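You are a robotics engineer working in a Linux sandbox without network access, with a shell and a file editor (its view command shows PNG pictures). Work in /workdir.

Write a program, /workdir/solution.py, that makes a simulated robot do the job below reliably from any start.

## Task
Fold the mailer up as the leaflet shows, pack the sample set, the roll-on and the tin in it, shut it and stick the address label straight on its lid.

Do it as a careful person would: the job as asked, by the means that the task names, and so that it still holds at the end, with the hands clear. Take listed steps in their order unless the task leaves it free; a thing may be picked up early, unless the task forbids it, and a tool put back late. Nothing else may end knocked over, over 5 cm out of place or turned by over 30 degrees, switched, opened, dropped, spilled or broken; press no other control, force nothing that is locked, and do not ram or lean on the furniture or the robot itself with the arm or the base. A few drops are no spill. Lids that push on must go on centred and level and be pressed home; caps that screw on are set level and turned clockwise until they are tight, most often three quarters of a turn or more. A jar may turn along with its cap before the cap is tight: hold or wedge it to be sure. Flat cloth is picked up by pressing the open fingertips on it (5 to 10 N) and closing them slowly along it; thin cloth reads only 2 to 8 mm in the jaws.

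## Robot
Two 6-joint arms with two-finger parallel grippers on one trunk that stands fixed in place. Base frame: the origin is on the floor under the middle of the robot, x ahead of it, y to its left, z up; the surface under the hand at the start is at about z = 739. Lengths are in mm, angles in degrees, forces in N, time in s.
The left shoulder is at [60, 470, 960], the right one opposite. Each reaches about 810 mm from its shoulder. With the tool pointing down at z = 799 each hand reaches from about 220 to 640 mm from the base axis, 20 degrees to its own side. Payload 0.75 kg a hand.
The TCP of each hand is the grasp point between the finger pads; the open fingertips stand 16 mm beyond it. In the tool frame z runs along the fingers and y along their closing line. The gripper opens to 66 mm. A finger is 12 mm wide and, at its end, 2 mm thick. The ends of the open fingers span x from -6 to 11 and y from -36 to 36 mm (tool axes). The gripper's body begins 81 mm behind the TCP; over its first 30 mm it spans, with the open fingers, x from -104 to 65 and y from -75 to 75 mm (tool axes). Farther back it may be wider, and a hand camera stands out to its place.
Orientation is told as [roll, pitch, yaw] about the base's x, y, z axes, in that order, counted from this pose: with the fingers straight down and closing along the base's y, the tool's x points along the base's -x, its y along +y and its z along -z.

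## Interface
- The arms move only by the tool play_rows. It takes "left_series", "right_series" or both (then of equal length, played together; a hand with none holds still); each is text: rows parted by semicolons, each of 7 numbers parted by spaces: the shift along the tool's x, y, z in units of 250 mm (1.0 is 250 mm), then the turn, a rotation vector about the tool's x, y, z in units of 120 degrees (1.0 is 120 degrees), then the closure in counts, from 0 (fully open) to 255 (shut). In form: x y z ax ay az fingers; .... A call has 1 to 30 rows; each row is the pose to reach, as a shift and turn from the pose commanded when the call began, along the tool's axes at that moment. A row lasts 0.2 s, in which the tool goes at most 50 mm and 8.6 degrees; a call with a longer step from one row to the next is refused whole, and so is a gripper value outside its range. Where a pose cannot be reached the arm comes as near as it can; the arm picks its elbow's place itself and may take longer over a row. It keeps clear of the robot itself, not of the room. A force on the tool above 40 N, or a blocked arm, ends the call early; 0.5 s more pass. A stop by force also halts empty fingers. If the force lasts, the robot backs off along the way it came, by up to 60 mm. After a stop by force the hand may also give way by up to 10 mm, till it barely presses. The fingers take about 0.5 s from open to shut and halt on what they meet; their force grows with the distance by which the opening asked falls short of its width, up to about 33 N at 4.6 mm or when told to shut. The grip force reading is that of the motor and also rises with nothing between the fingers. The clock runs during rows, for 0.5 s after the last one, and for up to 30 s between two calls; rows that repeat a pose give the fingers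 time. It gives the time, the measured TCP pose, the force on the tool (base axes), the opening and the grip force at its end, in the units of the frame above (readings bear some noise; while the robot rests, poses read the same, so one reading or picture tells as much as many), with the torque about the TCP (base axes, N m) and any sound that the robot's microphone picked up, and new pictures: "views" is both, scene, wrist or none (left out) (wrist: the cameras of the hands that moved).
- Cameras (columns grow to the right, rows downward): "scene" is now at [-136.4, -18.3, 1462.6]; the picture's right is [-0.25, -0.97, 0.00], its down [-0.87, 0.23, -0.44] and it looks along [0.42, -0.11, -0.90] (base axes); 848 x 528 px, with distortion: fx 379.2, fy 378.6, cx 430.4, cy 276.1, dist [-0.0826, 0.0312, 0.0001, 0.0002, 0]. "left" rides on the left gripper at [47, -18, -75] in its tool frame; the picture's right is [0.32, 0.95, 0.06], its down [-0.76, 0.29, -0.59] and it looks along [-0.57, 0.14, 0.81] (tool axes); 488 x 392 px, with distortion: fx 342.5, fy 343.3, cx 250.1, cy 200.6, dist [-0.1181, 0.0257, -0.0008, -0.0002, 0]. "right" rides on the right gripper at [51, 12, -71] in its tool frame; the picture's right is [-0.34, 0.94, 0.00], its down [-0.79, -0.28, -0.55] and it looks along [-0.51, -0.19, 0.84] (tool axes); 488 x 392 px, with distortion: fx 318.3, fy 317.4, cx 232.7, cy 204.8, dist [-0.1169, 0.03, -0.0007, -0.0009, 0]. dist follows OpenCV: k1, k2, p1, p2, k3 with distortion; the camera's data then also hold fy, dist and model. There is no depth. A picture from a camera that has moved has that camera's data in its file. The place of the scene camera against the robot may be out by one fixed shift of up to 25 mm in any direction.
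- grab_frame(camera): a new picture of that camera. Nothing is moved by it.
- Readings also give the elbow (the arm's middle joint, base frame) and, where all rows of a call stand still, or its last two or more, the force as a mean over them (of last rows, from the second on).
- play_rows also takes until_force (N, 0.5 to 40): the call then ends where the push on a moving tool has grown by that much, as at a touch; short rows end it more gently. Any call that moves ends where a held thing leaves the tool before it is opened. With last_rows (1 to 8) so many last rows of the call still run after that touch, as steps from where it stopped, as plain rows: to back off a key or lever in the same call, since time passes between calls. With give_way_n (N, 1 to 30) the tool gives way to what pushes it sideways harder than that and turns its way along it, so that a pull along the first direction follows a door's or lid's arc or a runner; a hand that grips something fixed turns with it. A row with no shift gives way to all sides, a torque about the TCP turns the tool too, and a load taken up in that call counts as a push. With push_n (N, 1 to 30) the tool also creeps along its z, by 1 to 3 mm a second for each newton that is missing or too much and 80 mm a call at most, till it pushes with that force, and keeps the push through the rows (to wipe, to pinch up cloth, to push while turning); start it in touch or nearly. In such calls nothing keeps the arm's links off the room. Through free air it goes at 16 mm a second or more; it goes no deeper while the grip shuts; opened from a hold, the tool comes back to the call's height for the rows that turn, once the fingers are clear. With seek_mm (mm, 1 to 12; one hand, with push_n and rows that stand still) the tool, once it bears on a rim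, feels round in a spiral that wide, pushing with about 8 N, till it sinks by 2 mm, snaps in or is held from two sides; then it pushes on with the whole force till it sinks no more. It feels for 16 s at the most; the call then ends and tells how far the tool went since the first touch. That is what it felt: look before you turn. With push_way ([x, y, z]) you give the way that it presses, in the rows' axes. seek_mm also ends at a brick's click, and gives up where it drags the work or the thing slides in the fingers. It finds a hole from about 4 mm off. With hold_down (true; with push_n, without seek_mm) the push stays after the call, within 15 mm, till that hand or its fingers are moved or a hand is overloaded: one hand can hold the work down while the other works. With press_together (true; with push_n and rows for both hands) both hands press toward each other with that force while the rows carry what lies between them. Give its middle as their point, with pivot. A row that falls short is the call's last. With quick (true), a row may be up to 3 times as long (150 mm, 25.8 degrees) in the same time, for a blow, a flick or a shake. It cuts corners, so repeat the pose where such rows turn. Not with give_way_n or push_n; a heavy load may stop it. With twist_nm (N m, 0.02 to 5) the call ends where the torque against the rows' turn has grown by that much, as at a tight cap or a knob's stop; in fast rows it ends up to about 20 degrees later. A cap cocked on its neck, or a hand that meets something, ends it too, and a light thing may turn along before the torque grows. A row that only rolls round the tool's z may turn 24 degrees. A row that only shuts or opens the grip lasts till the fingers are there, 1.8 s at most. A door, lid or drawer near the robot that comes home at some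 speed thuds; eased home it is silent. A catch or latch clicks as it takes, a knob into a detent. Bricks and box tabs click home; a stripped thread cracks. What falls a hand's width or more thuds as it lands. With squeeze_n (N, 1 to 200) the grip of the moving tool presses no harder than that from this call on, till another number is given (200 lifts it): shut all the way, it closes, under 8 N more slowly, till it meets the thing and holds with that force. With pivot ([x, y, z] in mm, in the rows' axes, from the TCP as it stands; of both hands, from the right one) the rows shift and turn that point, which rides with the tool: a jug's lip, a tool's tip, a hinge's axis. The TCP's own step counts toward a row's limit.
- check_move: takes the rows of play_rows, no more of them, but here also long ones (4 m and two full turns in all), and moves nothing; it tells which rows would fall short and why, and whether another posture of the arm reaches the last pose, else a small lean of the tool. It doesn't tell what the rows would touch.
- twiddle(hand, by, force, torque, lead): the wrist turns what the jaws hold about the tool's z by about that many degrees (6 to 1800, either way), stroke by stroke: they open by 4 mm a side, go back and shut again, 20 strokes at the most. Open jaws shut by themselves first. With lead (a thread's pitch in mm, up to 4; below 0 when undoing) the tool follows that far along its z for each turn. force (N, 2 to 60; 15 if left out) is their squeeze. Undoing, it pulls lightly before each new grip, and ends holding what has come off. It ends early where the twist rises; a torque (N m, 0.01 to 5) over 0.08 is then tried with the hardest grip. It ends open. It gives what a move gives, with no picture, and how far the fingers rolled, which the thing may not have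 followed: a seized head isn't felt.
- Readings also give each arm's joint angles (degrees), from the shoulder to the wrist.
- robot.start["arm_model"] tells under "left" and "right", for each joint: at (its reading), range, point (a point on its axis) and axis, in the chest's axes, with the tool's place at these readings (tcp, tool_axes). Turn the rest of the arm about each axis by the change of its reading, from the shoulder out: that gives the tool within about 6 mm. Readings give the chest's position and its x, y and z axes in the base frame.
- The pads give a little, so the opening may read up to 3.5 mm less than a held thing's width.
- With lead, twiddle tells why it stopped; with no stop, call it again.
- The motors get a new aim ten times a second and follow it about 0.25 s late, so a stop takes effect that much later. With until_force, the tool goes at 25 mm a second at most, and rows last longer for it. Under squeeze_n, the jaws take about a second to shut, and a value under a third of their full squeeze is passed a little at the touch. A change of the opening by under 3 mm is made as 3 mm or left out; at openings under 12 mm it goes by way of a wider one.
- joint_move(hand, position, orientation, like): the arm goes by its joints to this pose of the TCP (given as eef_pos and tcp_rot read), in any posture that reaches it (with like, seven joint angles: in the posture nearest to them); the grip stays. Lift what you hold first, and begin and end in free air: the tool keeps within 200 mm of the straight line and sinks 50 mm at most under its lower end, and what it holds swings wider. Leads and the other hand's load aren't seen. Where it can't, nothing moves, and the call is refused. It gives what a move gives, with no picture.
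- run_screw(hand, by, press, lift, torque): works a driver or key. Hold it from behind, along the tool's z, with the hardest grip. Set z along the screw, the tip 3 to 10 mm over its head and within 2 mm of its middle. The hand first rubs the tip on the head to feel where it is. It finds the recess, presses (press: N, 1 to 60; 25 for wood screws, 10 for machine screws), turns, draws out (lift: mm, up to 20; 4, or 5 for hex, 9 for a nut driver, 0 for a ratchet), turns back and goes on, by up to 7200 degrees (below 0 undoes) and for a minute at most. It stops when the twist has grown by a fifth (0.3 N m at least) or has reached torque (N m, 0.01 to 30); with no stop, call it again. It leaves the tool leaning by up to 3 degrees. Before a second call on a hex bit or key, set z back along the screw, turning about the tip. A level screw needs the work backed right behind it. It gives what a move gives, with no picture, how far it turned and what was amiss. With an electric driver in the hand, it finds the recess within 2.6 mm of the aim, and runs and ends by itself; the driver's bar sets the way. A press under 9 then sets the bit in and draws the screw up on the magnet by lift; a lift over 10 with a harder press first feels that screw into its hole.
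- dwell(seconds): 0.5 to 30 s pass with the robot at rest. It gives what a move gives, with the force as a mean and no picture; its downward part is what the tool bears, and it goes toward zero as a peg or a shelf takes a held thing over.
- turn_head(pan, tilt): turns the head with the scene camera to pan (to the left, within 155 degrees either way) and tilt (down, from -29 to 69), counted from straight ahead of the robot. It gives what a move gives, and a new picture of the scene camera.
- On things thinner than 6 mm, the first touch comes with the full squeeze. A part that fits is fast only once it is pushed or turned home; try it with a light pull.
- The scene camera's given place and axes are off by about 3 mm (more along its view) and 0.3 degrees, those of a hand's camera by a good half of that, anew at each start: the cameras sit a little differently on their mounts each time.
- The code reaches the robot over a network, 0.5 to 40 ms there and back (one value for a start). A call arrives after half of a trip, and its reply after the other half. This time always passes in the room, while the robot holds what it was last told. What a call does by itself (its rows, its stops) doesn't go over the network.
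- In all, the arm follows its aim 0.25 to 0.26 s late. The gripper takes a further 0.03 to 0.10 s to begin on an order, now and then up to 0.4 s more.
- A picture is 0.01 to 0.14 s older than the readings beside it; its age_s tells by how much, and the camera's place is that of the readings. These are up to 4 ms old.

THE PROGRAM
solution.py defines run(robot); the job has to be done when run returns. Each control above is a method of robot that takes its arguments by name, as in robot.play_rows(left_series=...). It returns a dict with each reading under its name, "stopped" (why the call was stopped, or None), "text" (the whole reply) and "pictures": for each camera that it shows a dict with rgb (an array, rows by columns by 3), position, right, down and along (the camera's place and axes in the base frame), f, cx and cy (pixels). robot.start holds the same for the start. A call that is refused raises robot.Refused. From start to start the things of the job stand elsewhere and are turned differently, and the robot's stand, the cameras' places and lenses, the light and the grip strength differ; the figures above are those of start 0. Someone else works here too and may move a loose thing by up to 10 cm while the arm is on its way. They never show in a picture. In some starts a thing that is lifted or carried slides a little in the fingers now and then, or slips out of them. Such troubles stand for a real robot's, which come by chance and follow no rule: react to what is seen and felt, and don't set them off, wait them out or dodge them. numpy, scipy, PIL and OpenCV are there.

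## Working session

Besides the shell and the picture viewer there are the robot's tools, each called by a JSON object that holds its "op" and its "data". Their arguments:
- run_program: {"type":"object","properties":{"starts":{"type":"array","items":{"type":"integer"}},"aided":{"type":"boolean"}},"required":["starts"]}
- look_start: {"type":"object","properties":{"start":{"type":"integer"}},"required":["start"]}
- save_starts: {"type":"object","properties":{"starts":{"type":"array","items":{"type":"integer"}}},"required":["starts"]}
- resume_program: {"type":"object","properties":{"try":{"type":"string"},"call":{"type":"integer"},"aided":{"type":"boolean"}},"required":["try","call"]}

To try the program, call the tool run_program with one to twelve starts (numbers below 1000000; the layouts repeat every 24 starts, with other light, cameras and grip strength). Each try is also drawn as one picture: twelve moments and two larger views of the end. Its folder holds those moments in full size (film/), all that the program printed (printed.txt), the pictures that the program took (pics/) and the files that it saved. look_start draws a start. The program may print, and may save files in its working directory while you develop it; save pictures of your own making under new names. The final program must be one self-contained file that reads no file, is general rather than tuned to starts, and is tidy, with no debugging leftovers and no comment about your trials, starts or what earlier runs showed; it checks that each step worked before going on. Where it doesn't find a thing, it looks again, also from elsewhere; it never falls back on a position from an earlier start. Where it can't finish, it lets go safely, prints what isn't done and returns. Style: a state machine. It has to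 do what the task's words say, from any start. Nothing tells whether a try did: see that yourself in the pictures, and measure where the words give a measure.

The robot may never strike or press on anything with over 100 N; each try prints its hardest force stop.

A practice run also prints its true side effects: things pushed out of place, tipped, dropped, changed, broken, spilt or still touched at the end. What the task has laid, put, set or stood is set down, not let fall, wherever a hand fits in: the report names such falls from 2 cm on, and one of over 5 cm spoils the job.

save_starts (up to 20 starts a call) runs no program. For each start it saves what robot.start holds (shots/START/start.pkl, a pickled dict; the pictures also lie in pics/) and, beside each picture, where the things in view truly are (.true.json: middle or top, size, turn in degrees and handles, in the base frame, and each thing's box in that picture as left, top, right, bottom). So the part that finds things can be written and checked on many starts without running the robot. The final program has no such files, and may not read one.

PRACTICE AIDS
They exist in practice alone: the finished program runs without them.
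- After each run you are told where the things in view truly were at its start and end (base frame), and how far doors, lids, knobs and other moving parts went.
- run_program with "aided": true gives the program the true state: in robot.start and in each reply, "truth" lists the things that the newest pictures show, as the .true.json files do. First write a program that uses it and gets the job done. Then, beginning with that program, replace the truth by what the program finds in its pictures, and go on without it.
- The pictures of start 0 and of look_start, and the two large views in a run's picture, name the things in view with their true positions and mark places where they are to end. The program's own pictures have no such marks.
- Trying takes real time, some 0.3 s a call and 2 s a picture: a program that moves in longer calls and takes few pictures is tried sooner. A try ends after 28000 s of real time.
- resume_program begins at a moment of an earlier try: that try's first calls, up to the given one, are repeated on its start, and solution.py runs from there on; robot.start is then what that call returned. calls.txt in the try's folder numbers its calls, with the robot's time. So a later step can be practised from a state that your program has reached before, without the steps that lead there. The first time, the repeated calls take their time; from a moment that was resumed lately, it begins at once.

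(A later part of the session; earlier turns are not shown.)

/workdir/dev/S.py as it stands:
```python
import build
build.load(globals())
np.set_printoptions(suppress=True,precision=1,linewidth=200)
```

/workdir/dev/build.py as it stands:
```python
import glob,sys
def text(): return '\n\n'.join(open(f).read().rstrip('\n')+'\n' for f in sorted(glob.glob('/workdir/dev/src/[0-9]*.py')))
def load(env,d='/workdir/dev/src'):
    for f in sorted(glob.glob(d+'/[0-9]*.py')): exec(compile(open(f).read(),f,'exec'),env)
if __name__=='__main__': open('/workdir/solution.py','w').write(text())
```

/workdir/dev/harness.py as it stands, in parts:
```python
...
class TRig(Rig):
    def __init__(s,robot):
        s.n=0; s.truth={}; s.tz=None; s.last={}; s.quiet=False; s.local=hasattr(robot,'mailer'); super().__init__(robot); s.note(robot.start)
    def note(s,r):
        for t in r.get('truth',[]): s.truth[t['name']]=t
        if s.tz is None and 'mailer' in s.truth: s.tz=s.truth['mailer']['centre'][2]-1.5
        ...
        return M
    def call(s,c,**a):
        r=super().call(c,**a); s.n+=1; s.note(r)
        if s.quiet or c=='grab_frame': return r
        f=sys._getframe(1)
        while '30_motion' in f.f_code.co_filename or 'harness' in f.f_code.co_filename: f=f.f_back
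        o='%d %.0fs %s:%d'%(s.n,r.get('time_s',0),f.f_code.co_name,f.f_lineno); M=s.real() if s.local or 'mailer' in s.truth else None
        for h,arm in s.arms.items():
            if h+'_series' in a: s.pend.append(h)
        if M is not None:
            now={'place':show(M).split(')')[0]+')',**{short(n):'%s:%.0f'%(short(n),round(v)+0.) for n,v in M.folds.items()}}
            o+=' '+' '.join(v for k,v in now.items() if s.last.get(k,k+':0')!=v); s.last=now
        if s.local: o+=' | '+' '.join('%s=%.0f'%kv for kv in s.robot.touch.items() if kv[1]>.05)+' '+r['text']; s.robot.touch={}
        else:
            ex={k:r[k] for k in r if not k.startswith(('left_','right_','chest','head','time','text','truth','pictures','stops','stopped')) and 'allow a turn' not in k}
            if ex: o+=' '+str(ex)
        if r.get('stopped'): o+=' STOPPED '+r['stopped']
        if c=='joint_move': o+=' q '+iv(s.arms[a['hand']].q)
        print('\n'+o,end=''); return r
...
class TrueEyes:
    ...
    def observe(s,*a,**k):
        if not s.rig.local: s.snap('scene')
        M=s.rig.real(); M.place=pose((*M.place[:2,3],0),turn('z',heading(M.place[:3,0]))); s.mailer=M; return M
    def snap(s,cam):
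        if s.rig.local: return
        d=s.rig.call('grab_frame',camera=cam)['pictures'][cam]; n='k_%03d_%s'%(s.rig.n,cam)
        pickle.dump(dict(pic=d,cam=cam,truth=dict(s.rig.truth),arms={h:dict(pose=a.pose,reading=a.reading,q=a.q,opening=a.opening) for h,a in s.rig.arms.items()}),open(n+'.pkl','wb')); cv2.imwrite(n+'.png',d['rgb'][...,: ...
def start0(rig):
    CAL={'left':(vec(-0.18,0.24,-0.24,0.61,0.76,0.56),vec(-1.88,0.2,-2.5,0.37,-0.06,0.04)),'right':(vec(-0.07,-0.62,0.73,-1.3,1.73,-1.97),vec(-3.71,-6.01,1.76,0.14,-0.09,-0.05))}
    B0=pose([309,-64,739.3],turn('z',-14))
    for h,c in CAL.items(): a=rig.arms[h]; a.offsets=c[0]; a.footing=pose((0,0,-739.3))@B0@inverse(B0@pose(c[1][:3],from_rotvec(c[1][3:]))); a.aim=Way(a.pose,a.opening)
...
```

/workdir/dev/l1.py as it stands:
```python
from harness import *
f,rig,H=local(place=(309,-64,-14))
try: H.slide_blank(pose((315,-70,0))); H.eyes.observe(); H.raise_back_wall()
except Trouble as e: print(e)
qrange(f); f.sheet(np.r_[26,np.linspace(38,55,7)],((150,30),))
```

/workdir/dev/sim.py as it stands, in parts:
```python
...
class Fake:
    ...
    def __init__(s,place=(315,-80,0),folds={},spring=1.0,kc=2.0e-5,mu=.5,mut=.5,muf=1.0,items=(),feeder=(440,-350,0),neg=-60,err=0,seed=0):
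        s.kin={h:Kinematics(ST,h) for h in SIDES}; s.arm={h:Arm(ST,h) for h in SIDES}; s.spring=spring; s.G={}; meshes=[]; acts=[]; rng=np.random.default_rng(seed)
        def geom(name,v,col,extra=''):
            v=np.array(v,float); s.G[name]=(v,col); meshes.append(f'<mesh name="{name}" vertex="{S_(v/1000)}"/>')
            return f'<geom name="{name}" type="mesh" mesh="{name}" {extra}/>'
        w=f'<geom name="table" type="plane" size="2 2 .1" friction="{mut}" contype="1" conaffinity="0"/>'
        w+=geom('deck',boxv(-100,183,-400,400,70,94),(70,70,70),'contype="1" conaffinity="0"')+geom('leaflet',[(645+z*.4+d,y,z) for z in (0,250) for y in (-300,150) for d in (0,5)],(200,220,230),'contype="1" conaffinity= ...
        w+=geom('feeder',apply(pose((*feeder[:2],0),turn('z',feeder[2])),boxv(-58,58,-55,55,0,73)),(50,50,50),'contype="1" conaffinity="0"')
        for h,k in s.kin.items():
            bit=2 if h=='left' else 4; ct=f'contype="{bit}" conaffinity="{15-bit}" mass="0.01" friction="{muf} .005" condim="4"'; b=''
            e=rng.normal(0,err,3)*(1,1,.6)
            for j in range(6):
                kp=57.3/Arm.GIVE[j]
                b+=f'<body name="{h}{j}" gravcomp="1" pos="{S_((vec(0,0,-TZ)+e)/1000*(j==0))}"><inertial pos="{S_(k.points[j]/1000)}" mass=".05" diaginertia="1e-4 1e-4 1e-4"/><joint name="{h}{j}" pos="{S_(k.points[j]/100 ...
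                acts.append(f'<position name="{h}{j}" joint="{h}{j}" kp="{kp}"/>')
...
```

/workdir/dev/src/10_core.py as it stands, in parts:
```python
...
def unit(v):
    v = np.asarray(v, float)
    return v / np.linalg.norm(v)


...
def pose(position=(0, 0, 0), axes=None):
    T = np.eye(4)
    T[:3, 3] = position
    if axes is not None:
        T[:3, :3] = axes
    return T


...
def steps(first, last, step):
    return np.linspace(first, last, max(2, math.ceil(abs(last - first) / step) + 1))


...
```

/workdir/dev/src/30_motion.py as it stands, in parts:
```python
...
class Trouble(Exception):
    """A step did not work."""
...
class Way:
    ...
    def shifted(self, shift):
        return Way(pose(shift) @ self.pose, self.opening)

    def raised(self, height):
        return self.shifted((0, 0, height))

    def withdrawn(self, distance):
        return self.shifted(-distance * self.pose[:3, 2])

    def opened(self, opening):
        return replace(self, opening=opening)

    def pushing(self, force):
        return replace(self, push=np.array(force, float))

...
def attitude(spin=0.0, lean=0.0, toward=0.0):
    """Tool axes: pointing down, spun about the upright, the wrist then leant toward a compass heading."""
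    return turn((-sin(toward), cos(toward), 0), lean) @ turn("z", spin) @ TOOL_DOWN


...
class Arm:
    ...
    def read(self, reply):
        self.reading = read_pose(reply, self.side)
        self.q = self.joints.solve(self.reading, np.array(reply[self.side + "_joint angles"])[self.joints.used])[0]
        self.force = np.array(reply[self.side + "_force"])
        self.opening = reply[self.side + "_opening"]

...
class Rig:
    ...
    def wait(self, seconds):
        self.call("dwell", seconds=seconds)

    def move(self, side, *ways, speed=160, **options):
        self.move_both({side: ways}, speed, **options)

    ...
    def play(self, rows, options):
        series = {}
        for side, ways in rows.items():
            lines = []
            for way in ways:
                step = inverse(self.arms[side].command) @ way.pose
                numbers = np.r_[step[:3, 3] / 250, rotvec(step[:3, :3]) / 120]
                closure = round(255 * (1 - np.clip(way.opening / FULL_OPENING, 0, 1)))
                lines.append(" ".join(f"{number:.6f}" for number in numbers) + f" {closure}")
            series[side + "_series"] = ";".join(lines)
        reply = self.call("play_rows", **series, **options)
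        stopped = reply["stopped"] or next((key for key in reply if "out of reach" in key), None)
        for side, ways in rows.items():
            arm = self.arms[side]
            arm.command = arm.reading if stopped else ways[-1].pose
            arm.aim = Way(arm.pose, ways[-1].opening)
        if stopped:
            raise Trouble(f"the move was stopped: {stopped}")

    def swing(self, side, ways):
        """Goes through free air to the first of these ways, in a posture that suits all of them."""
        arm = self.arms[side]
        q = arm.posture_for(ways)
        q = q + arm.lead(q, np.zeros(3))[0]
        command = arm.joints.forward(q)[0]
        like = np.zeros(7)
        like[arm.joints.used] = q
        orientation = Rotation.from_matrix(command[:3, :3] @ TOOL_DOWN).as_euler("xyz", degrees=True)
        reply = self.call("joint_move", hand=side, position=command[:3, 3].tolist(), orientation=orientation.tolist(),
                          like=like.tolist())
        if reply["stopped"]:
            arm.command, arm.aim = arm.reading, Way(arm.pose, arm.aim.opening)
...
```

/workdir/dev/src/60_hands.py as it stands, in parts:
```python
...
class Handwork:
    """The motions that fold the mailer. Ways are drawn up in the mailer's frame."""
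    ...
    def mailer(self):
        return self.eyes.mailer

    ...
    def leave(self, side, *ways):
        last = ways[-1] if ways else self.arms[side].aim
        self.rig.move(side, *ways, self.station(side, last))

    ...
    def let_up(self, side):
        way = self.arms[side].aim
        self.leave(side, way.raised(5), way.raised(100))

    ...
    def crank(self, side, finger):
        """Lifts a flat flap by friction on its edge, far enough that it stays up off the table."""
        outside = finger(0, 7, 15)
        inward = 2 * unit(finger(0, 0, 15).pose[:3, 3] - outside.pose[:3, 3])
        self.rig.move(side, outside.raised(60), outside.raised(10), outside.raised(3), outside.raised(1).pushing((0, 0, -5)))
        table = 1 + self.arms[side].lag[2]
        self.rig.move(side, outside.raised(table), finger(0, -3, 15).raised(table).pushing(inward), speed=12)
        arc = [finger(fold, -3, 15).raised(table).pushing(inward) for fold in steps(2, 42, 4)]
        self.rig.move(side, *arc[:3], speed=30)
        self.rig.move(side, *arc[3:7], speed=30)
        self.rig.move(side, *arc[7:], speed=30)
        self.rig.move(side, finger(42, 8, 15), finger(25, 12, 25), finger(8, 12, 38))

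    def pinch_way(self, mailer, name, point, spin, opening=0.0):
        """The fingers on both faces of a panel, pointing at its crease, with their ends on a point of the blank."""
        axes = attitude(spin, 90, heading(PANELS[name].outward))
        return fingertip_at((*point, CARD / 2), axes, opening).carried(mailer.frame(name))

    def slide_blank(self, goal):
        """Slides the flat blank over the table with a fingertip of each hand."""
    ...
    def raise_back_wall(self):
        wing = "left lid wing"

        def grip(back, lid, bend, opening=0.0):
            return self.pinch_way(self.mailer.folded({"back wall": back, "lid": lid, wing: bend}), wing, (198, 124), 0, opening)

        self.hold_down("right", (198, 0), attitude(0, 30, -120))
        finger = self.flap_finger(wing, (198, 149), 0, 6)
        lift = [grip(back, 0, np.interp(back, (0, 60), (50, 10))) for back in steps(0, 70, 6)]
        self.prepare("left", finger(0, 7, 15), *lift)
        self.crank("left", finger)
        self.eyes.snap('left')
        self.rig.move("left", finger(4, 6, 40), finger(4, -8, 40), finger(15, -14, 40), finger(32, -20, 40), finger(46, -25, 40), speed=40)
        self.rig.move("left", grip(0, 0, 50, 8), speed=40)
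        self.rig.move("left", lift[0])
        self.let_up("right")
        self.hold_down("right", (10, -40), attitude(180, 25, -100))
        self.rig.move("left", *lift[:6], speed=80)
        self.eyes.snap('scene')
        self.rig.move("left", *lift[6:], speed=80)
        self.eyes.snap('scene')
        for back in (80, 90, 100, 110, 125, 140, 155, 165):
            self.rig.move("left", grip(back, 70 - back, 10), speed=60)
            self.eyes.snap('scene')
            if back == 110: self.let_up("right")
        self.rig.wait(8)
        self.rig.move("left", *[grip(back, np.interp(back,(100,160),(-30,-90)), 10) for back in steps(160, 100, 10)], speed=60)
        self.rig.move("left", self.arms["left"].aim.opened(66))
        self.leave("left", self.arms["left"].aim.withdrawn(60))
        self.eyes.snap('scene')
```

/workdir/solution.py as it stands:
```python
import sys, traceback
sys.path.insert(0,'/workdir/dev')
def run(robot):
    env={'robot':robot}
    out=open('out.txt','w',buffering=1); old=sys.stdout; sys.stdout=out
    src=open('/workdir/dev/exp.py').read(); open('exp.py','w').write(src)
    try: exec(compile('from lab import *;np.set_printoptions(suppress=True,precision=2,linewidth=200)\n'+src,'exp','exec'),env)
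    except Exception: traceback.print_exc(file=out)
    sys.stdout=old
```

```bash
cd /workdir/dev; python3 - <<'E'
p='src/60_hands.py'; s=open(p).read()
s=s.replace('''(10, -40), attitude(180, 25, -100))''','''(0, -40), attitude(90, 40, -165))''').replace("steps(0, 70, 6)","steps(0, 85, 6)")
a=s.index("        for back in (80, 90"); b=s.index("        self.rig.wait(8)")
s=s[:a]+'''        for back in (95, 103, 115, 128, 140, 155, 165):
            self.rig.move("left", grip(back, 85 - back, 10).pushing(self.mailer.place[:3, :3] @ vec(-cos(back), 0, -sin(back)) * (10 if back < 130 else 0)), speed=60)
            self.eyes.snap('scene')
            if back == 103: self.leave("right", self.arms["right"].aim.withdrawn(5), self.arms["right"].aim.withdrawn(40), self.arms["right"].aim.withdrawn(40).shifted((0, -180, 60)))
'''+s[b:]
s=s.replace("(-30,-90)","(-30,-75)")
open(p,'w').write(s)
E
python3 l1.py | tail -n +23 | cut -c1-220
cat > loader.py <<'E'
import sys, traceback, shutil
sys.path.insert(0,'/workdir/dev')
def run(robot):
    env={'robot':robot}
    out=open('out.txt','w',buffering=1); old=sys.stdout; sys.stdout=out
    src=open('/workdir/dev/exp.py').read(); open('exp.py','w').write(src)
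    import build; open('built.py','w').write(build.text())
    try: exec(compile('from harness import *\n'+src,'exp','exec'),env)
    except Exception: traceback.print_exc(file=out)
    sys.stdout=old; out.close()
E
cp loader.py ../solution.py
cat > exp.py <<'E'
rig=TRig(robot); start0(rig); rig.call('turn_head',pan=0,tilt=55); H=Handwork(rig,TrueEyes(rig))
try: H.slide_blank(pose((310,-55,0)))
except Trouble as e:
    print(e); H.let_up('left'); H.let_up('right')
H.eyes.observe(); H.raise_back_wall()
E
```

```text
22 38s prepare:23 (315 -63 0 y-5.6 t0) | L.f+:llw=41 L.f-:llw=40  q 42,-20,142,-44,30,-9
23 41s touch_down:36 (315 -63 -0 y-5.6 t0) llw:50 | L.f+:llw=39 L.f-:llw=38 R.f+:floor=12  [R lag 0,0,1 F 0,0,10 o-0]
24 42s touch_down:38 lid:-1 | L.f+:llw=36 L.f-:llw=34 R.f+:floor=21  [R lag 0,0,0 F 1,0,17 o-0]
25 44s raise_back_wall:106 (315 -63 -0 y-5.3 t0) bw:28 lid:1 llw:31 | L.f+:llw=38 L.f-:llw=37 R.f+:floor=27  [L lag -2,-1,-1 F 0,-2,-1 o3]
26 48s raise_back_wall:108 (314 -62 -0 y-5.0 t0) bw:82 lid:4 llw:10 | L.f+:llw=41 L.f-:llw=43 R.f+:floor=23  [L lag 0,-1,0 F 1,-2,-5 o3]
27 49s raise_back_wall:111 fw:1 bw:88 lid:-1 low:1 lwt:-1 liw:-1 | L.f+:llw=44 L.f-:llw=44 R.f+:floor=25  [L lag 3,-1,1 F 4,1,14 o3]
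28 50s raise_back_wall:111 (314 -62 -0 y-4.9 t0) bw:96 lid:-9 low:0 lwt:0 liw:0 row:1 rwt:-1 | L.f+:llw=43 L.f-:llw=43 R.f+:floor=25  [L lag 3,-1,2 F 2,-3,8 o3]
29 50s leave:27 (307 -58 2 y-5.2 t1) fw:0 bw:85 lid:1 low:1 lfe:1 llw:12 row:-2 | L.f+:llw=42 L.f-:llw=42 R.f+:floor=22 R.rail:deck=82  STOPPED force [R lag 0,0,0 F 23,48,-71 o-0]the move was stopped: force

 left [  28.   -7.   30.    0.   15. -157.] [ 47.  65. 128. 126.  80.  40.] min|j5| 15.0
 right [ 19. -21.  79. -80.  14.  -9.] [ 74.  49. 142.  30.  80.  58.] min|j5| 14.0
```

```bash
cd /workdir/dev; python3 - <<'E'
p='src/60_hands.py'; s=open(p).read()
s=s.replace('''self.arms["right"].aim.withdrawn(5), self.arms["right"].aim.withdrawn(40), self.arms["right"].aim.withdrawn(40).shifted((0, -180, 60)))''','''self.arms["right"].aim.raised(5), self.arms["right"].aim.shifted((-15, -20, 40)), self.arms["right"].aim.shifted((-15, -200, 80)))''')
open(p,'w').write(s)
E
python3 l1.py | tail -n +30 | cut -c1-220
```

```text
29 50s leave:27 (311 -60 1 y-5.1 t1) fw:0 bw:90 lid:-4 low:1 lfe:1 llw:11 row:-2 rwt:0 | L.f+:llw=39 L.f-:llw=38 R.f+:floor=23 R.rail:deck=82  STOPPED force [R lag 0,0,0 F 26,60,-84 o-0]the move was stopped: force

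 left [  28.   -7.   30.    0.   15. -157.] [ 47.  65. 128. 126.  80.  40.] min|j5| 15.0
 right [ 19. -21.  79. -80.  14.  -9.] [ 72.  49. 142.  30.  80.  58.] min|j5| 14.0
```

{"op": "run_program", "data": {"starts": [0], "aided": true}}

```text
start 0: the program ran to its end; ended at 2 s after 2 calls; force stops 0; side effects: none; picture: runs/012_start0/film.png
truly, at the start (base frame, mm): mailer middle [309.0, -64.0, 741.0], turned -104.0 degrees; sample set middle [464.0, 198.0, 747.0], turned 57.0 degrees; mailer inside top [313.0, -65.0, 742.0], turned -104.0 degrees; roll-on middle [317.0, 266.0, 748.0], turned -45.0 degrees; tin middle [563.0, 298.0, 747.0], turned 45.0 degrees; address label middle [395.0, -345.0, 815.0], turned -109.0 degrees; mailer left inner wall middle [359.0, 141.0, 741.0], turned to 0.0 degrees (shut 90.0, open 0.0); mailer left wall top middle [350.0, 104.0, 741.0], turned to 0.0 degrees (shut 90.0, open 0.0); mailer back wall middle [401.0, -86.0, 741.0], turned to -0.0 degrees (shut 90.0, open 0.0); mailer right back ear middle [370.0, -204.0, 741.0], turned to 0.0 degrees (shut 90.0, open 0.0); mailer right outer wall middle [277.0, -194.0, 741.0], turned to -0.0 degrees (shut 90.0, open 0.0); mailer left outer wall middle [341.0, 66.0, 741.0], turned to -0.0 degrees (shut 90.0, open 0.0); mailer right wall top middle [268.0, -232.0, 741.0], turned to 0.0 degrees (shut 90.0, open 0.0); mailer front wall middle [217.0, -41.0, 741.0], turned to 0.0 degrees (shut 90.0, open 0.0); mailer lid middle [491.0, -108.0, 741.0], turned to -0.0 degrees (shut 90.0, open 0.0); mailer left back ear middle [428.0, 32.0, 741.0], turned to 0.0 degrees (shut 90.0, open 0.0)
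truly, at the end (base frame, mm): mailer middle [309.0, -64.0, 741.0], turned -104.0 degrees; sample set middle [464.0, 198.0, 747.0], turned 57.0 degrees; mailer inside top [313.0, -65.0, 742.0], turned -104.0 degrees; roll-on middle [317.0, 266.0, 748.0], turned -45.0 degrees; tin middle [563.0, 298.0, 747.0], turned 45.0 degrees; address label middle [395.0, -345.0, 815.0], turned -109.0 degrees; mailer left inner wall middle [359.0, 141.0, 741.0], turned to 0.0 degrees (shut 90.0, open 0.0); mailer left wall top middle [350.0, 104.0, 741.0], turned to 0.0 degrees (shut 90.0, open 0.0); mailer back wall middle [401.0, -86.0, 741.0], turned to -0.0 degrees (shut 90.0, open 0.0); mailer right back ear middle [370.0, -204.0, 741.0], turned to 0.0 degrees (shut 90.0, open 0.0); mailer right outer wall middle [277.0, -194.0, 741.0], turned to -0.0 degrees (shut 90.0, open 0.0); mailer left outer wall middle [341.0, 66.0, 741.0], turned to -0.0 degrees (shut 90.0, open 0.0); mailer right wall top middle [268.0, -232.0, 741.0], turned to 0.0 degrees (shut 90.0, open 0.0); mailer front wall middle [217.0, -41.0, 741.0], turned to 0.0 degrees (shut 90.0, open 0.0); mailer lid middle [491.0, -108.0, 741.0], turned to -0.0 degrees (shut 90.0, open 0.0); mailer left back ear middle [428.0, 32.0, 741.0], turned to 0.0 degrees (shut 90.0, open 0.0)
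truly, parts that move: mailer left inner wall turns from 90 (shut) to 0 (open) degrees: 0 at the start, 0 to 0 on the way, 0 at the end; mailer left wall top turns from 90 (shut) to 0 (open) degrees: 0 at the start, 0 to 0 on the way, 0 at the end; mailer back wall turns from 90 (shut) to 0 (open) degrees: -0 at the start, -0 to -0 on the way, -0 at the end; mailer right back ear turns from 90 (shut) to 0 (open) degrees: 0 at the start, 0 to 0 on the way, 0 at the end; mailer right outer wall turns from 90 (shut) to 0 (open) degrees: -0 at the start, -0 to -0 on the way, -0 at the end; mailer left outer wall turns from 90 (shut) to 0 (open) degrees: -0 at the start, -0 to -0 on the way, -0 at the end; mailer right wall top turns from 90 (shut) to 0 (open) degrees: 0 at the start, 0 to 0 on the way, 0 at the end; mailer front wall turns from 90 (shut) to 0 (open) degrees: 0 at the start, 0 to 0 on the way, 0 at the end
```

```bash
cd /workdir; cat $(dev/last)/out.txt | cut -c1-250
```

```text
Traceback (most recent call last):
  File "solution.py", line 8, in run
    try: exec(compile('from harness import *\n'+src,'exp','exec'),env)
         ~~~~^^^^^^^^^^^^^^^^^^^^^^^^^^^^^^^^^^^^^^^^^^^^^^^^^^^^^^^^^
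  File "exp", line 2, in <module>
  File "/workdir/dev/harness.py", line 25, in call
    o='%d %.0fs %s:%d'%(s.n,r.get('time_s',0),f.f_code.co_name,f.f_lineno); M=s.real() if s.local or 'mailer' in s.truth else None
                                                                              ~~~~~~^^
  File "/workdir/dev/harness.py", line 15, in real
    if s.local: return s.robot.mailer()
                       ~~~~~~~~~~~~~~^^
Refused: no such method
```

```bash
cd /workdir/dev; sed -i "s/s.local=hasattr(robot,'mailer')/s.local=type(robot).__name__=='Fake'/" harness.py; sed -i 's/boxv(-100,183,-400,400,70,94)/boxv(-100,183,-400,400,20,94)/' sim.py; sed -i 's/^DECK=.*/DECK=np.array([(x,y,z) for x,z in ((183,20),(183,45),(183,70),(183,94),(160,94),(130,94),(100,94)) for y in range(-400,400,8)],float)/' clr.py; python3 - <<'E'
p='src/60_hands.py'; s=open(p).read()
s=s.replace('''(-15, -20, 40)''','''(-3, -20, 20)''').replace("(-15, -200, 80)","(-3, -200, 30)").replace("(0, -40), attitude(90, 40, -165)","(8, -40), attitude(90, 30, -165)").replace("(95, 103, 115","(92, 98, 112").replace("back == 103","back == 98")
open(p,'w').write(s)
E
python3 l1.py | tail -n +28 | cut -c1-220
```

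```text
27 48s raise_back_wall:111 (315 -62 -0 y-5.1 t0) fw:1 bw:86 lid:1 low:1 lwt:-1 liw:-1 rwt:-1 | L.f+:llw=40 L.f-:llw=39 R.f+:floor=27  [L lag 3,-1,0 F 3,-1,15 o3]
28 49s raise_back_wall:111 bw:92 lid:-6 low:0 lwt:0 liw:0 row:1 riw:-1 | L.f+:llw=43 L.f-:llw=44 R.f+:floor=28  [L lag 2,-1,1 F 2,-5,7 o3]
29 52s leave:27 (277 -51 0 y-6.5 t0) fw:0 bw:63 lid:21 llw:12 row:0 rwt:0 riw:0 | L.f+:llw=43 L.f-:llw=42 R.f+:floor=26  [R lag 0,0,0 F 0,0,0 o-0]
30 53s raise_back_wall:111 (256 -40 2 y-10.4 t1) bw:57 lid:28 low:1 lfe:1 llw:17 row:-2 | L.f+:llw=42 L.f-:llw=42  [L lag 9,7,-6 F 1,-1,1 o3]
31 54s raise_back_wall:111 (222 -10 3 y-21.0 t1) bw:43 lid:43 lbe:1 llw:28 rwt:-1 riw:-1 | L.f+:llw=42 L.f-:llw=41  [L lag 15,9,-7 F 0,-1,2 o3]
32 55s raise_back_wall:111 (192 11 4 y-32.6 t2) bw:42 lid:46 lwt:1 llw:38 rbe:-12 | L.f+:llw=41 L.f-:llw=41 deck:rbe=1  [L lag 3,1,2 F 0,-2,3 o3]
33 56s raise_back_wall:111 (178 14 6 y-31.4 t3) fw:-1 bw:33 lid:58 low:2 lwt:0 lfe:0 lbe:2 llw:37 rbe:-10 | deck:rbe=2 L.f+:llw=41 L.f-:llw=42  [L lag 5,0,5 F 5,0,5 o3]
34 57s raise_back_wall:111 (170 13 8 y-30.2 t5) fw:-3 bw:24 lid:67 lbe:1 llw:35 rfe:-2 rbe:-6 | deck:rbe=1 L.f+:llw=46 L.f-:llw=48 deck:rfe=0 deck:fw=0  [L lag 5,0,6 F 5,1,4 o3]
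35 65s raise_back_wall:114 (168 12 7 y-29.2 t5) low:1 lbe:0 llw:34 riw:0 rfe:-1 rbe:-2 | deck:rfe=0 deck:rbe=1 L.f+:llw=38 L.f-:llw=39 deck:fw=0 
36 68s raise_back_wall:115 (242 -33 12 y-13.6 t6) fw:1 bw:36 lid:27 low:-2 lwt:-1 liw:-1 llw:18 rwt:0 rfe:0 rbe:0 | deck:fw=0 deck:rfe=0 deck:rbe=0 L.f+:llw=53 L.f-:llw=55  [L lag 0,1,-2 F 0,0,-1 o3]
37 69s raise_back_wall:116 (243 -33 -0 y-13.5 t0) fw:0 bw:34 lid:32 low:0 lwt:0 liw:0 llw:22 row:0 | L.f+:llw=0  [L lag 1,1,-2 F 0,0,0 o66]
38 70s leave:27  |   [L lag 0,0,0 F 0,0,0 o66]
 left [  17.   -7.   30.    0.   15. -168.] [ 47.  65. 137. 133.  83.  40.] min|j5| 15.0
 right [  19.  -18.   79. -109.   14.  -31.] [ 67.  49. 150.  30.  80.  67.] min|j5| 14.0
```

```bash
cd /workdir/dev; python3 - <<'E'
p='src/60_hands.py'; s=open(p).read()
a=s.index("        for back in (92, 98")
s=s[:a].replace("steps(0, 85, 6)","steps(0, 60, 6)")+'''        for back in (70, 80, 90, 100, 110, 120):
            self.rig.move("left", grip(back, 60 - back, 10), speed=60)
            self.eyes.snap('scene')
        self.rig.move("left", grip(122, -60, 10).pushing((4, 0, -8)), speed=60)
        self.leave("right", self.arms["right"].aim.raised(5), self.arms["right"].aim.shifted((-3, -20, 20)), self.arms["right"].aim.shifted((-3, -200, 30)))
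        for back in (135, 150, 165):
            self.rig.move("left", grip(back, 80 - back, 15), speed=60)
            self.eyes.snap('scene')
        self.rig.wait(8)
        self.rig.move("left", *[grip(back, 70 - back, 10) for back in steps(160, 100, 10)], speed=60)
        self.rig.move("left", self.arms["left"].aim.opened(66))
        self.leave("left", self.arms["left"].aim.withdrawn(60))
        self.eyes.snap('scene')
'''
open(p,'w').write(s)
E
python3 l1.py | tail -n +28 | cut -c1-220
```

```text
27 48s raise_back_wall:111 bw:67 lid:-6 | L.f+:llw=41 L.f-:llw=41 R.f+:floor=25  [L lag 0,-1,0 F 2,-3,-1 o3]
28 48s raise_back_wall:111 (315 -62 -0 y-5.1 t0) bw:76 lid:-15 | L.f+:llw=46 L.f-:llw=46 R.f+:floor=26  [L lag 0,-1,1 F 2,0,-8 o3]
29 49s raise_back_wall:111 (314 -62 -0 y-4.8 t0) bw:84 lid:-22 | L.f+:llw=49 L.f-:llw=49 R.f+:floor=30  [L lag 2,0,2 F 3,0,-8 o3]
30 50s raise_back_wall:111 (313 -61 -0 y-4.2 t0) bw:90 lid:-28 | L.f+:llw=49 L.f-:llw=50 R.f+:floor=31  [L lag 4,1,3 F 3,-3,-4 o3]
31 51s raise_back_wall:111 (312 -60 -0 y-3.5 t0) bw:96 lid:-34 llw:9 | L.f+:llw=50 L.f-:llw=51 R.f+:floor=30  [L lag 7,2,6 F 4,-4,-3 o3]
32 52s raise_back_wall:111 (312 -60 -0 y-3.3 t0) fw:1 bw:104 lid:-42 llw:8 rwt:-1 | L.f+:llw=43 L.f-:llw=44 R.f+:floor=27  [L lag 8,2,9 F 4,-4,0 o3]
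33 53s raise_back_wall:113 bw:107 lid:-45 low:1 lwt:-1 liw:-1 row:1 | L.f+:llw=38 L.f-:llw=42 R.f+:floor=29  [L lag 9,2,8 F 0,5,18 o3]
34 56s leave:27 (313 -60 2 y-2.7 t1) fw:0 bw:102 lid:-40 lwt:0 liw:0 lfe:1 lbe:-2 llw:9 row:-2 riw:-1 | L.f+:llw=40 L.f-:llw=44 R.f+:floor=27  [R lag 0,0,0 F 0,0,0 o-0]
35 58s raise_back_wall:116 (311 -64 2 y-1.0 t1) bw:113 lid:-31 lbe:-1 llw:11 rwt:0 riw:0 | L.f+:llw=39 L.f-:llw=40  [L lag 7,1,13 F 1,1,7 o3]
36 58s raise_back_wall:116 (316 -68 2 y2.1 t1) bw:130 lid:-48 low:2 lwt:-1 liw:-1 lbe:-11 llw:7 rwt:-1 riw:-1 rbe:-11 | L.f+:llw=38 L.f-:llw=39  [L lag 2,-2,16 F 0,2,9 o3]
37 59s raise_back_wall:116 (317 -69 2 y2.6 t1) bw:146 lid:-64 low:3 lbe:-37 llw:6 rbe:-37 | L.f+:llw=39 L.f-:llw=41 feeder:riw=2  [L lag -3,-5,18 F -3,8,16 o3]
38 67s raise_back_wall:118 (318 -72 6 y2.3 t4) bw:145 lid:-63 low:4 lwt:0 liw:0 lfe:4 llw:7 row:-6 rwt:-3 riw:-3 | feeder:riw=1 L.f+:llw=38 L.f-:llw=40 
39 71s raise_back_wall:119 (322 -71 4 y1.5 t2) fw:2 bw:92 lid:-24 low:1 lfe:1 lbe:-14 llw:4 row:-2 rwt:-1 riw:0 rbe:-14 | feeder:riw=1 L.f+:llw=39 L.f-:llw=43  [L lag 0,0,-2 F 0,0,0 o3]
40 71s raise_back_wall:120 (321 -70 -0 y1.5 t0) fw:0 bw:84 lid:-34 low:0 lfe:0 llw:17 row:0 rwt:0 | L.f+:llw=0  [L lag 0,0,-2 F 0,0,0 o66]
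41 73s leave:27  |   [L lag 0,0,0 F 0,0,0 o66]
 left [  17.   -7.   30.    0.   15. -165.] [ 47.  65. 137. 140.  81.  40.] min|j5| 15.0
 right [  19.  -18.   79. -109.   14.  -31.] [ 67.  49. 150.  30.  80.  67.] min|j5| 14.0
```

{"op": "run_program", "data": {"starts": [0], "aided": true}}

```text
start 0: the program ran to its end; ended at 79 s after 57 calls; force stops 0; side effects: none; picture: runs/013_start0/film.png
truly, at the start (base frame, mm): mailer middle [309.0, -64.0, 741.0], turned -104.0 degrees; sample set middle [464.0, 198.0, 747.0], turned 57.0 degrees; mailer inside top [313.0, -65.0, 742.0], turned -104.0 degrees; roll-on middle [317.0, 266.0, 748.0], turned -45.0 degrees; tin middle [563.0, 298.0, 747.0], turned 45.0 degrees; address label middle [395.0, -345.0, 815.0], turned -109.0 degrees; mailer left inner wall middle [359.0, 141.0, 741.0], turned to 0.0 degrees (shut 90.0, open 0.0); mailer left wall top middle [350.0, 104.0, 741.0], turned to 0.0 degrees (shut 90.0, open 0.0); mailer back wall middle [401.0, -86.0, 741.0], turned to -0.0 degrees (shut 90.0, open 0.0); mailer right back ear middle [370.0, -204.0, 741.0], turned to 0.0 degrees (shut 90.0, open 0.0); mailer right outer wall middle [277.0, -194.0, 741.0], turned to -0.0 degrees (shut 90.0, open 0.0); mailer left outer wall middle [341.0, 66.0, 741.0], turned to -0.0 degrees (shut 90.0, open 0.0); mailer right wall top middle [268.0, -232.0, 741.0], turned to 0.0 degrees (shut 90.0, open 0.0); mailer front wall middle [217.0, -41.0, 741.0], turned to 0.0 degrees (shut 90.0, open 0.0); mailer lid middle [491.0, -108.0, 741.0], turned to -0.0 degrees (shut 90.0, open 0.0); mailer left back ear middle [428.0, 32.0, 741.0], turned to 0.0 degrees (shut 90.0, open 0.0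)
truly, at the end (base frame, mm): mailer middle [312.0, -50.0, 741.0], turned -94.0 degrees; sample set middle [464.0, 198.0, 747.0], turned 57.0 degrees; mailer inside top [316.0, -51.0, 742.0], turned -94.0 degrees; roll-on middle [317.0, 266.0, 748.0], turned -45.0 degrees; tin middle [563.0, 298.0, 747.0], turned 45.0 degrees; address label middle [395.0, -345.0, 815.0], turned -109.0 degrees; label feeder middle [436.0, -359.0, 777.0], turned -109.0 degrees; mailer left inner wall middle [328.0, 160.0, 741.0], turned to -0.0 degrees (shut 90.0, open 0.0); mailer left wall top middle [325.0, 122.0, 741.0], turned to 0.0 degrees (shut 90.0, open 0.0); mailer right inner wall middle [295.0, -261.0, 741.0], turned to -0.0 degrees (shut 90.0, open 0.0); mailer right wall top middle [298.0, -223.0, 741.0], turned to -0.0 degrees (shut 90.0, open 0.0); mailer left outer wall middle [322.0, 83.0, 741.0], turned to 0.0 degrees (shut 90.0, open 0.0); mailer right outer wall middle [301.0, -184.0, 741.0], turned to 0.0 degrees (shut 90.0, open 0.0); mailer right back ear middle [395.0, -179.0, 741.0], turned to 0.1 degrees (shut 90.0, open 0.0); mailer left back ear middle [414.0, 63.0, 741.0], turned to 0.0 degrees (shut 90.0, open 0.0); mailer left front ear middle [228.0, 78.0, 741.0], turned to 0.0 degrees (shut 90.0, open 0.0)
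truly, parts that move: mailer left inner wall turns from 90 (shut) to 0 (open) degrees: 0 at the start, 0 to 0 on the way, -0 at the end; mailer left wall top turns from 90 (shut) to 0 (open) degrees: 0 at the start, 0 to 0 on the way, 0 at the end; mailer back wall turns from 90 (shut) to 0 (open) degrees: -0 at the start, -0 to -0 on the way, -0 at the end; mailer right back ear turns from 90 (shut) to 0 (open) degrees: 0 at the start, 0 to 0.1 on the way, 0.1 at the end; mailer right outer wall turns from 90 (shut) to 0 (open) degrees: -0 at the start, -0 to -0 on the way, 0 at the end; mailer left outer wall turns from 90 (shut) to 0 (open) degrees: -0 at the start, -0 to -0 on the way, 0 at the end; mailer right wall top turns from 90 (shut) to 0 (open) degrees: 0 at the start, 0 to 0 on the way, -0 at the end; mailer front wall turns from 90 (shut) to 0 (open) degrees: 0 at the start, 0 to 0 on the way, 0 at the end
```

```bash
cd /workdir; cat $(dev/last)/out.txt | cut -c1-250
```

```text
1 2s <module>:2 (309 -64 0 y-14.0 t0)
3 3s prepare:23  q 31,-1,123,48,43,-16
4 5s prepare:23  q 22,-14,129,18,46,28
5 9s touch_down:36  [L lag -1,-2,0 F 4,-4,7 o0] [R lag -3,2,-1 F 1,1,8 o0]
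6 10s touch_down:38  [L lag 0,0,0 F 3,-3,8 o0] [R lag 0,0,0 F 3,1,8 o0]
7 11s slide_blank:85 (314 -49 0 y-4.0 t0) [L lag 2,4,0 F 5,-3,1 o0] [R lag 0,0,0 F -5,-5,8 o0]
8 12s slide_blank:86  [L lag 0,-1,3 F -1,1,-3 o0] [R lag 2,0,1 F 0,0,-3 o0]
9 14s slide_blank:87  [L lag 0,-1,3 F 3,-4,-1 o0] [R lag 0,2,-1 F 4,3,0 o0]
11 16s prepare:23  q 19,-17,134,29,39,7
12 19s touch_down:36  [R lag 1,1,1 F 5,2,9 o0]
13 20s touch_down:38 (313 -49 0 y-4.0 t0) [R lag 0,0,0 F 6,4,15 o0]
14 22s prepare:23  q 41,1,112,10,53,32
15 25s crank:59 (313 -50 0 y-4.0 t0) [L lag -2,3,-1 F -5,2,11 o66]
16 26s crank:61  [L lag -2,0,0 F -9,11,4 o66]
17 28s crank:63 llw:9 [L lag -1,0,0 F 1,3,-5 o66]
18 29s crank:64 llw:0 [L lag -4,-7,5 F 0,2,-4 o66]
19 30s crank:65  [L lag -5,-7,1 F -9,9,2 o66]
20 32s crank:66  [L lag 3,1,0 F 1,-1,2 o66]
22 34s raise_back_wall:101  [L lag -1,0,-1 F -8,5,3 o66]
23 36s raise_back_wall:102  [L lag 1,1,-1 F -8,5,2 o7]
24 36s raise_back_wall:103  [L lag 1,1,-1 F -7,5,1 o0]
25 40s leave:27  [R lag 0,1,0 F 4,3,1 o0]
26 42s prepare:23  q 37,-19,136,-21,35,-31
27 45s touch_down:36  [R lag -1,-2,-1 F 1,1,7 o0]
28 46s touch_down:38  [R lag 0,0,0 F 1,4,17 o0]
29 48s raise_back_wall:106  [L lag 0,-1,2 F 6,-3,-3 o0]
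31 51s raise_back_wall:108  [L lag 0,0,-2 F 1,-1,2 o0]
33 52s raise_back_wall:111  [L lag 0,1,1 F 5,-2,-4 o0]
35 53s raise_back_wall:111  [L lag 1,0,1 F 5,-2,-4 o0]
37 54s raise_back_wall:111  [L lag 0,0,1 F 5,-3,-5 o0]
39 55s raise_back_wall:111  [L lag 0,0,0 F 5,-3,-5 o0]
41 56s raise_back_wall:111  [L lag 0,-1,0 F 4,-2,-5 o0]
43 57s raise_back_wall:111  [L lag 1,1,1 F 2,0,1 o0]
45 58s raise_back_wall:113  [L lag 8,9,-13 F 0,-1,2 o0]
46 61s leave:27 (312 -50 0 y-4.0 t0) [R lag -1,1,0 F 0,1,-3 o0]
47 62s raise_back_wall:116  [L lag 0,0,0 F 2,-1,-3 o0]
49 63s raise_back_wall:116  [L lag -1,0,-2 F 1,-1,2 o0]
51 64s raise_back_wall:116  [L lag 0,0,-2 F -2,2,4 o0]
53 73s raise_back_wall:118 
54 76s raise_back_wall:119  [L lag -1,1,-1 F -4,2,2 o0]
55 78s raise_back_wall:120  [L lag -1,1,-1 F -4,2,2 o66]
56 79s leave:27  [L lag 1,0,-1 F 3,-1,-4 o66]
```

```bash
cd /workdir/dev; python3 - <<'E'
p='harness.py'; s=open(p).read()
s=s.replace('''    def call(s,c,**a):
        r=super().call(c,**a); s.n+=1; s.note(r)
''','''    keep=None
    def call(s,c,**a):
        if not s.local:
            with open('states.pkl','ab') as g: pickle.dump(dict(n=s.n,arms=s.arms,truth=s.truth,tz=s.tz,keep=s.keep() if s.keep else None),g)
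        r=super().call(c,**a); s.n+=1; s.note(r)
''')
s+='''
def resume(robot,run,n):
    with open(f'/workdir/runs/{run}/states.pkl','rb') as g:
        while True:
            d=pickle.load(g)
            if d['n']==n: break
    rig=TRig.__new__(TRig); rig.__dict__.update(robot=robot,arms=d['arms'],reply=robot.start,n=n,truth=d['truth'],tz=d['tz'],last={},quiet=False,local=False,kept=d['keep']); rig.note(robot.start)
    return rig
'''
open(p,'w').write(s)
p='src/60_hands.py'; s=open(p).read()
a=s.index("        outside = finger(0, 7, 15)"); b=s.index("    def pinch_way")
s=s[:a]+'''        arm = self.arms[side]

        def inward(fold):
            return unit(finger(fold, 0, 15).pose[:3, 3] - finger(fold, 1, 15).pose[:3, 3])

        outside = finger(0, 7, 15)
        self.rig.move(side, outside.raised(60), outside.raised(10), outside.raised(3), outside.raised(1).pushing((0, 0, -5)))
        table = 1 + arm.lag[2]
        self.rig.move(side, outside.raised(table), finger(0, -3, 15).raised(table).pushing(4 * inward(0)), speed=12)
        edge = -3 - arm.lag @ inward(0)
        self.eyes.snap(side)
        arc = [finger(fold, edge, 15 + fold / 4).raised(table).pushing(6 * inward(fold)) for fold in steps(2, 42, 4)]
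        for i in range(0, 11, 2):
            self.rig.move(side, *arc[i:i + 2], speed=30)
        self.eyes.snap(side)
        self.rig.move(side, finger(42, 8, 25), finger(25, 12, 30), finger(8, 12, 38))

'''+s[b:]
s=s.replace('''        self.eyes.snap('left')
        self.rig.move("left", finger(4''','''        if self.eyes.observe().folds[wing] < 8:
            raise Trouble("the wing did not come up")
        self.rig.move("left", finger(4''')
open(p,'w').write(s)
E
python3 l1.py | sed -n 12,22p | cut -c1-220
```

```text
11 18s prepare:23  | R.f-:lid=22  q 40,2,111,11,54,30
12 21s crank:63  | R.f-:lid=22 L.f+:table=15  [L lag -1,1,0 F -2,2,15 o66]
13 23s crank:65 rlw:0 | L.f+:table=14 R.f-:lid=22 L.f+:llw=6  [L lag -1,4,0 F -2,8,3 o66]
14 24s crank:70 (317 -62 0 y-5.4 t0) llw:5 | L.f+:table=9 L.f+:llw=7 R.f-:lid=23  [L lag -2,0,-1 F 0,6,0 o66]
15 25s crank:70 llw:13 | L.f+:llw=6 R.f-:lid=23  [L lag -2,0,-2 F 0,6,1 o66]
16 26s crank:70 llw:21 | L.f+:llw=6 R.f-:lid=23  [L lag -2,0,-2 F 0,5,1 o66]
17 27s crank:70 tf:1 llw:28 rlw:1 | L.f+:llw=5 R.f-:lid=23  [L lag -2,1,-2 F 0,5,2 o66]
18 28s crank:70 lbe:1 llw:35 rlw:0 | L.f+:llw=5 R.f-:lid=23  [L lag -2,1,-3 F 0,5,2 o66]
19 28s crank:70 llw:39 | L.f+:llw=5 R.f-:lid=23  [L lag -1,2,-4 F 0,4,2 o66]
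20 30s crank:72 tf:0 lbe:0 llw:13 | L.f+:llw=3 R.f-:lid=23  [L lag 0,1,-1 F 0,0,0 o66]
21 32s raise_back_wall:108 llw:42 | R.f-:lid=23 L.f+:llw=2  [L lag 4,6,-2 F 0,1,0 o66]
```

{"op": "run_program", "data": {"starts": [0], "aided": true}}

```text
start 0: the program ran to its end; ended at 81 s after 62 calls; force stops 0; side effects: none; picture: runs/014_start0/film.png
truly, at the start (base frame, mm): mailer middle [309.0, -64.0, 741.0], turned -104.0 degrees; sample set middle [464.0, 198.0, 747.0], turned 57.0 degrees; mailer inside top [313.0, -65.0, 742.0], turned -104.0 degrees; roll-on middle [317.0, 266.0, 748.0], turned -45.0 degrees; tin middle [563.0, 298.0, 747.0], turned 45.0 degrees; address label middle [395.0, -345.0, 815.0], turned -109.0 degrees; mailer left inner wall middle [359.0, 141.0, 741.0], turned to 0.0 degrees (shut 90.0, open 0.0); mailer left wall top middle [350.0, 104.0, 741.0], turned to 0.0 degrees (shut 90.0, open 0.0); mailer back wall middle [401.0, -86.0, 741.0], turned to -0.0 degrees (shut 90.0, open 0.0); mailer right back ear middle [370.0, -204.0, 741.0], turned to 0.0 degrees (shut 90.0, open 0.0); mailer right outer wall middle [277.0, -194.0, 741.0], turned to -0.0 degrees (shut 90.0, open 0.0); mailer left outer wall middle [341.0, 66.0, 741.0], turned to -0.0 degrees (shut 90.0, open 0.0); mailer right wall top middle [268.0, -232.0, 741.0], turned to 0.0 degrees (shut 90.0, open 0.0); mailer front wall middle [217.0, -41.0, 741.0], turned to 0.0 degrees (shut 90.0, open 0.0); mailer lid middle [491.0, -108.0, 741.0], turned to -0.0 degrees (shut 90.0, open 0.0); mailer left back ear middle [428.0, 32.0, 741.0], turned to 0.0 degrees (shut 90.0, open 0.0)
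truly, at the end (base frame, mm): mailer middle [247.0, -51.0, 741.0], turned -93.0 degrees; sample set middle [464.0, 198.0, 747.0], turned 57.0 degrees; mailer inside top [251.0, -51.0, 742.0], turned -93.0 degrees; roll-on middle [317.0, 266.0, 748.0], turned -45.0 degrees; tin middle [563.0, 298.0, 747.0], turned 45.0 degrees; address label middle [395.0, -345.0, 815.0], turned -109.0 degrees; mailer left lid wing middle [391.0, 54.0, 834.0], turned to 20.3 degrees (shut 90.0, open 0.0); mailer right lid wing middle [387.0, -172.0, 830.0], turned to 0.0 degrees (shut 90.0, open 0.0); label feeder middle [436.0, -359.0, 777.0], turned -109.0 degrees; mailer left inner wall middle [258.0, 160.0, 741.0], turned to 0.1 degrees (shut 90.0, open 0.0); mailer left back ear middle [341.0, 66.0, 760.0], turned to 1.3 degrees (shut 90.0, open 0.0); mailer left wall top middle [256.0, 122.0, 741.0], turned to 0.4 degrees (shut 90.0, open 0.0); mailer right back ear middle [329.0, -177.0, 759.0], turned to 0.1 degrees (shut 90.0, open 0.0); mailer right inner wall middle [236.0, -262.0, 742.0], turned to 0.3 degrees (shut 90.0, open 0.0); mailer left outer wall middle [254.0, 83.0, 741.0], turned to 0.0 degrees (shut 90.0, open 0.0); mailer right wall top middle [238.0, -224.0, 741.0], turned to 0.2 degrees (shut 90.0, open 0.0)
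truly, parts that move: mailer left inner wall turns from 90 (shut) to 0 (open) degrees: 0 at the start, 0 to 0.1 on the way, 0.1 at the end; mailer left wall top turns from 90 (shut) to 0 (open) degrees: 0 at the start, 0 to 0.4 on the way, 0.4 at the end; mailer back wall turns from 90 (shut) to 0 (open) degrees: -0 at the start, -0 to 76.1 on the way, 32.6 at the end; mailer right back ear turns from 90 (shut) to 0 (open) degrees: 0 at the start, 0 to 0.1 on the way, 0.1 at the end; mailer right outer wall turns from 90 (shut) to 0 (open) degrees: -0 at the start, -0 to -0 on the way, 0 at the end; mailer left outer wall turns from 90 (shut) to 0 (open) degrees: -0 at the start, -0 to 3.8 on the way, 0 at the end; mailer right wall top turns from 90 (shut) to 0 (open) degrees: 0 at the start, 0 to 0.2 on the way, 0.2 at the end; mailer front wall turns from 90 (shut) to 0 (open) degrees: 0 at the start, 0 to 0 on the way, 0 at the end
```

```bash
cd /workdir; tail -n +12 $(dev/last)/out.txt | cut -c1-250
```

```text
13 20s touch_down:38  [R lag 0,0,0 F 6,3,15 o0]
14 22s prepare:23  q 41,1,112,9,53,32
15 25s crank:63 (314 -50 0 y-4.0 t0) [L lag -1,2,-1 F -4,1,9 o65]
16 26s crank:65  [L lag -2,1,0 F -8,11,4 o66]
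18 27s crank:70 llw:6 [L lag -3,-1,0 F 12,-2,-3 o66]
19 28s crank:70 llw:11 [L lag -3,0,-2 F 11,-2,-3 o66]
20 29s crank:70 llw:19 [L lag -3,0,-2 F 10,-3,-3 o66]
21 30s crank:70 llw:27 [L lag -3,1,-2 F 9,-1,-1 o66]
22 31s crank:70 llw:36 [L lag -2,0,-1 F 8,-3,-1 o66]
23 32s crank:70 llw:39 [L lag -2,1,-2 F 5,0,0 o66]
25 33s crank:72 llw:14 [L lag 1,0,-1 F 2,-2,2 o66]
27 36s raise_back_wall:108 llw:39 [L lag 5,7,-3 F -8,7,3 o66]
28 37s raise_back_wall:109 llw:42 [L lag 2,2,-2 F -8,6,2 o9]
29 38s raise_back_wall:110 (313 -50 0 y-4.0 t0) llw:48 [L lag 2,0,-1 F 10,-7,1 o2]
30 42s leave:27 llw:49 [R lag -1,0,0 F 4,3,0 o0]
31 43s prepare:23  q 37,-18,136,-21,35,-31
32 47s touch_down:36  [R lag -1,0,-1 F 2,0,10 o0]
33 48s touch_down:38  [R lag 0,0,0 F 3,2,17 o0]
34 50s raise_back_wall:113 (312 -49 0 y-3.0 t0) bw:26 lid:5 llw:31 [L lag 1,1,-2 F 8,-4,-7 o2]
36 53s raise_back_wall:115 bw:54 lid:7 llw:11 [L lag 3,2,-2 F 4,-3,2 o2]
38 54s raise_back_wall:118 (311 -49 0 y-3.0 t0) bw:60 lid:1 [L lag 5,4,-2 F 7,-4,-8 o2]
40 55s raise_back_wall:118 (309 -48 0 y-2.0 t0) bw:63 lid:-1 [L lag 8,6,-3 F 8,-3,-6 o2]
42 56s raise_back_wall:118 (307 -48 0 y0.0 t0) bw:66 lid:-4 [L lag 12,9,-3 F 8,-2,-8 o2]
44 57s raise_back_wall:118 (305 -48 0 y1.0 t0) bw:70 lid:-6 [L lag 15,10,0 F 8,-1,-7 o2]
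46 58s raise_back_wall:118 (304 -48 0 y1.0 t0) bw:73 lid:-8 llw:10 [L lag 19,11,5 F 9,-1,-4 o2]
48 59s raise_back_wall:118 bw:76 llw:8 [L lag 23,10,12 F 10,0,9 o3]
50 60s raise_back_wall:120 (301 -48 0 y4.0 t0) bw:69 lid:-4 [L lag 32,13,8 F 10,-2,10 o2]
51 63s leave:27 (262 -50 0 y4.0 t0) bw:48 lid:12 [R lag 1,0,1 F -1,1,-4 o0]
52 64s raise_back_wall:123 (235 -57 4 y0.0 t2) bw:54 lid:27 low:2 llw:13 [L lag 6,0,7 F 5,-1,3 o2]
54 65s raise_back_wall:123 (212 -48 5 y-4.0 t3) bw:38 lid:43 low:3 lbe:2 llw:17 [L lag 11,1,9 F 7,-2,7 o2]
56 66s raise_back_wall:123 (213 -46 6 y-2.0 t4) bw:25 lid:59 low:4 llw:20 [L lag 20,5,11 F 5,0,9 o2]
58 75s raise_back_wall:125 bw:24 lid:60
59 78s raise_back_wall:126 (249 -52 17 y-4.0 t6) bw:36 lid:29 low:1 lbe:1 llw:11 [L lag -1,0,-3 F -4,1,3 o2]
60 79s raise_back_wall:127 (247 -51 0 y-3.0 t0) bw:33 low:0 llw:20 [L lag -1,0,-3 F -3,1,0 o66]
61 81s leave:27  [L lag 0,1,-1 F 4,-2,-2 o66]
```

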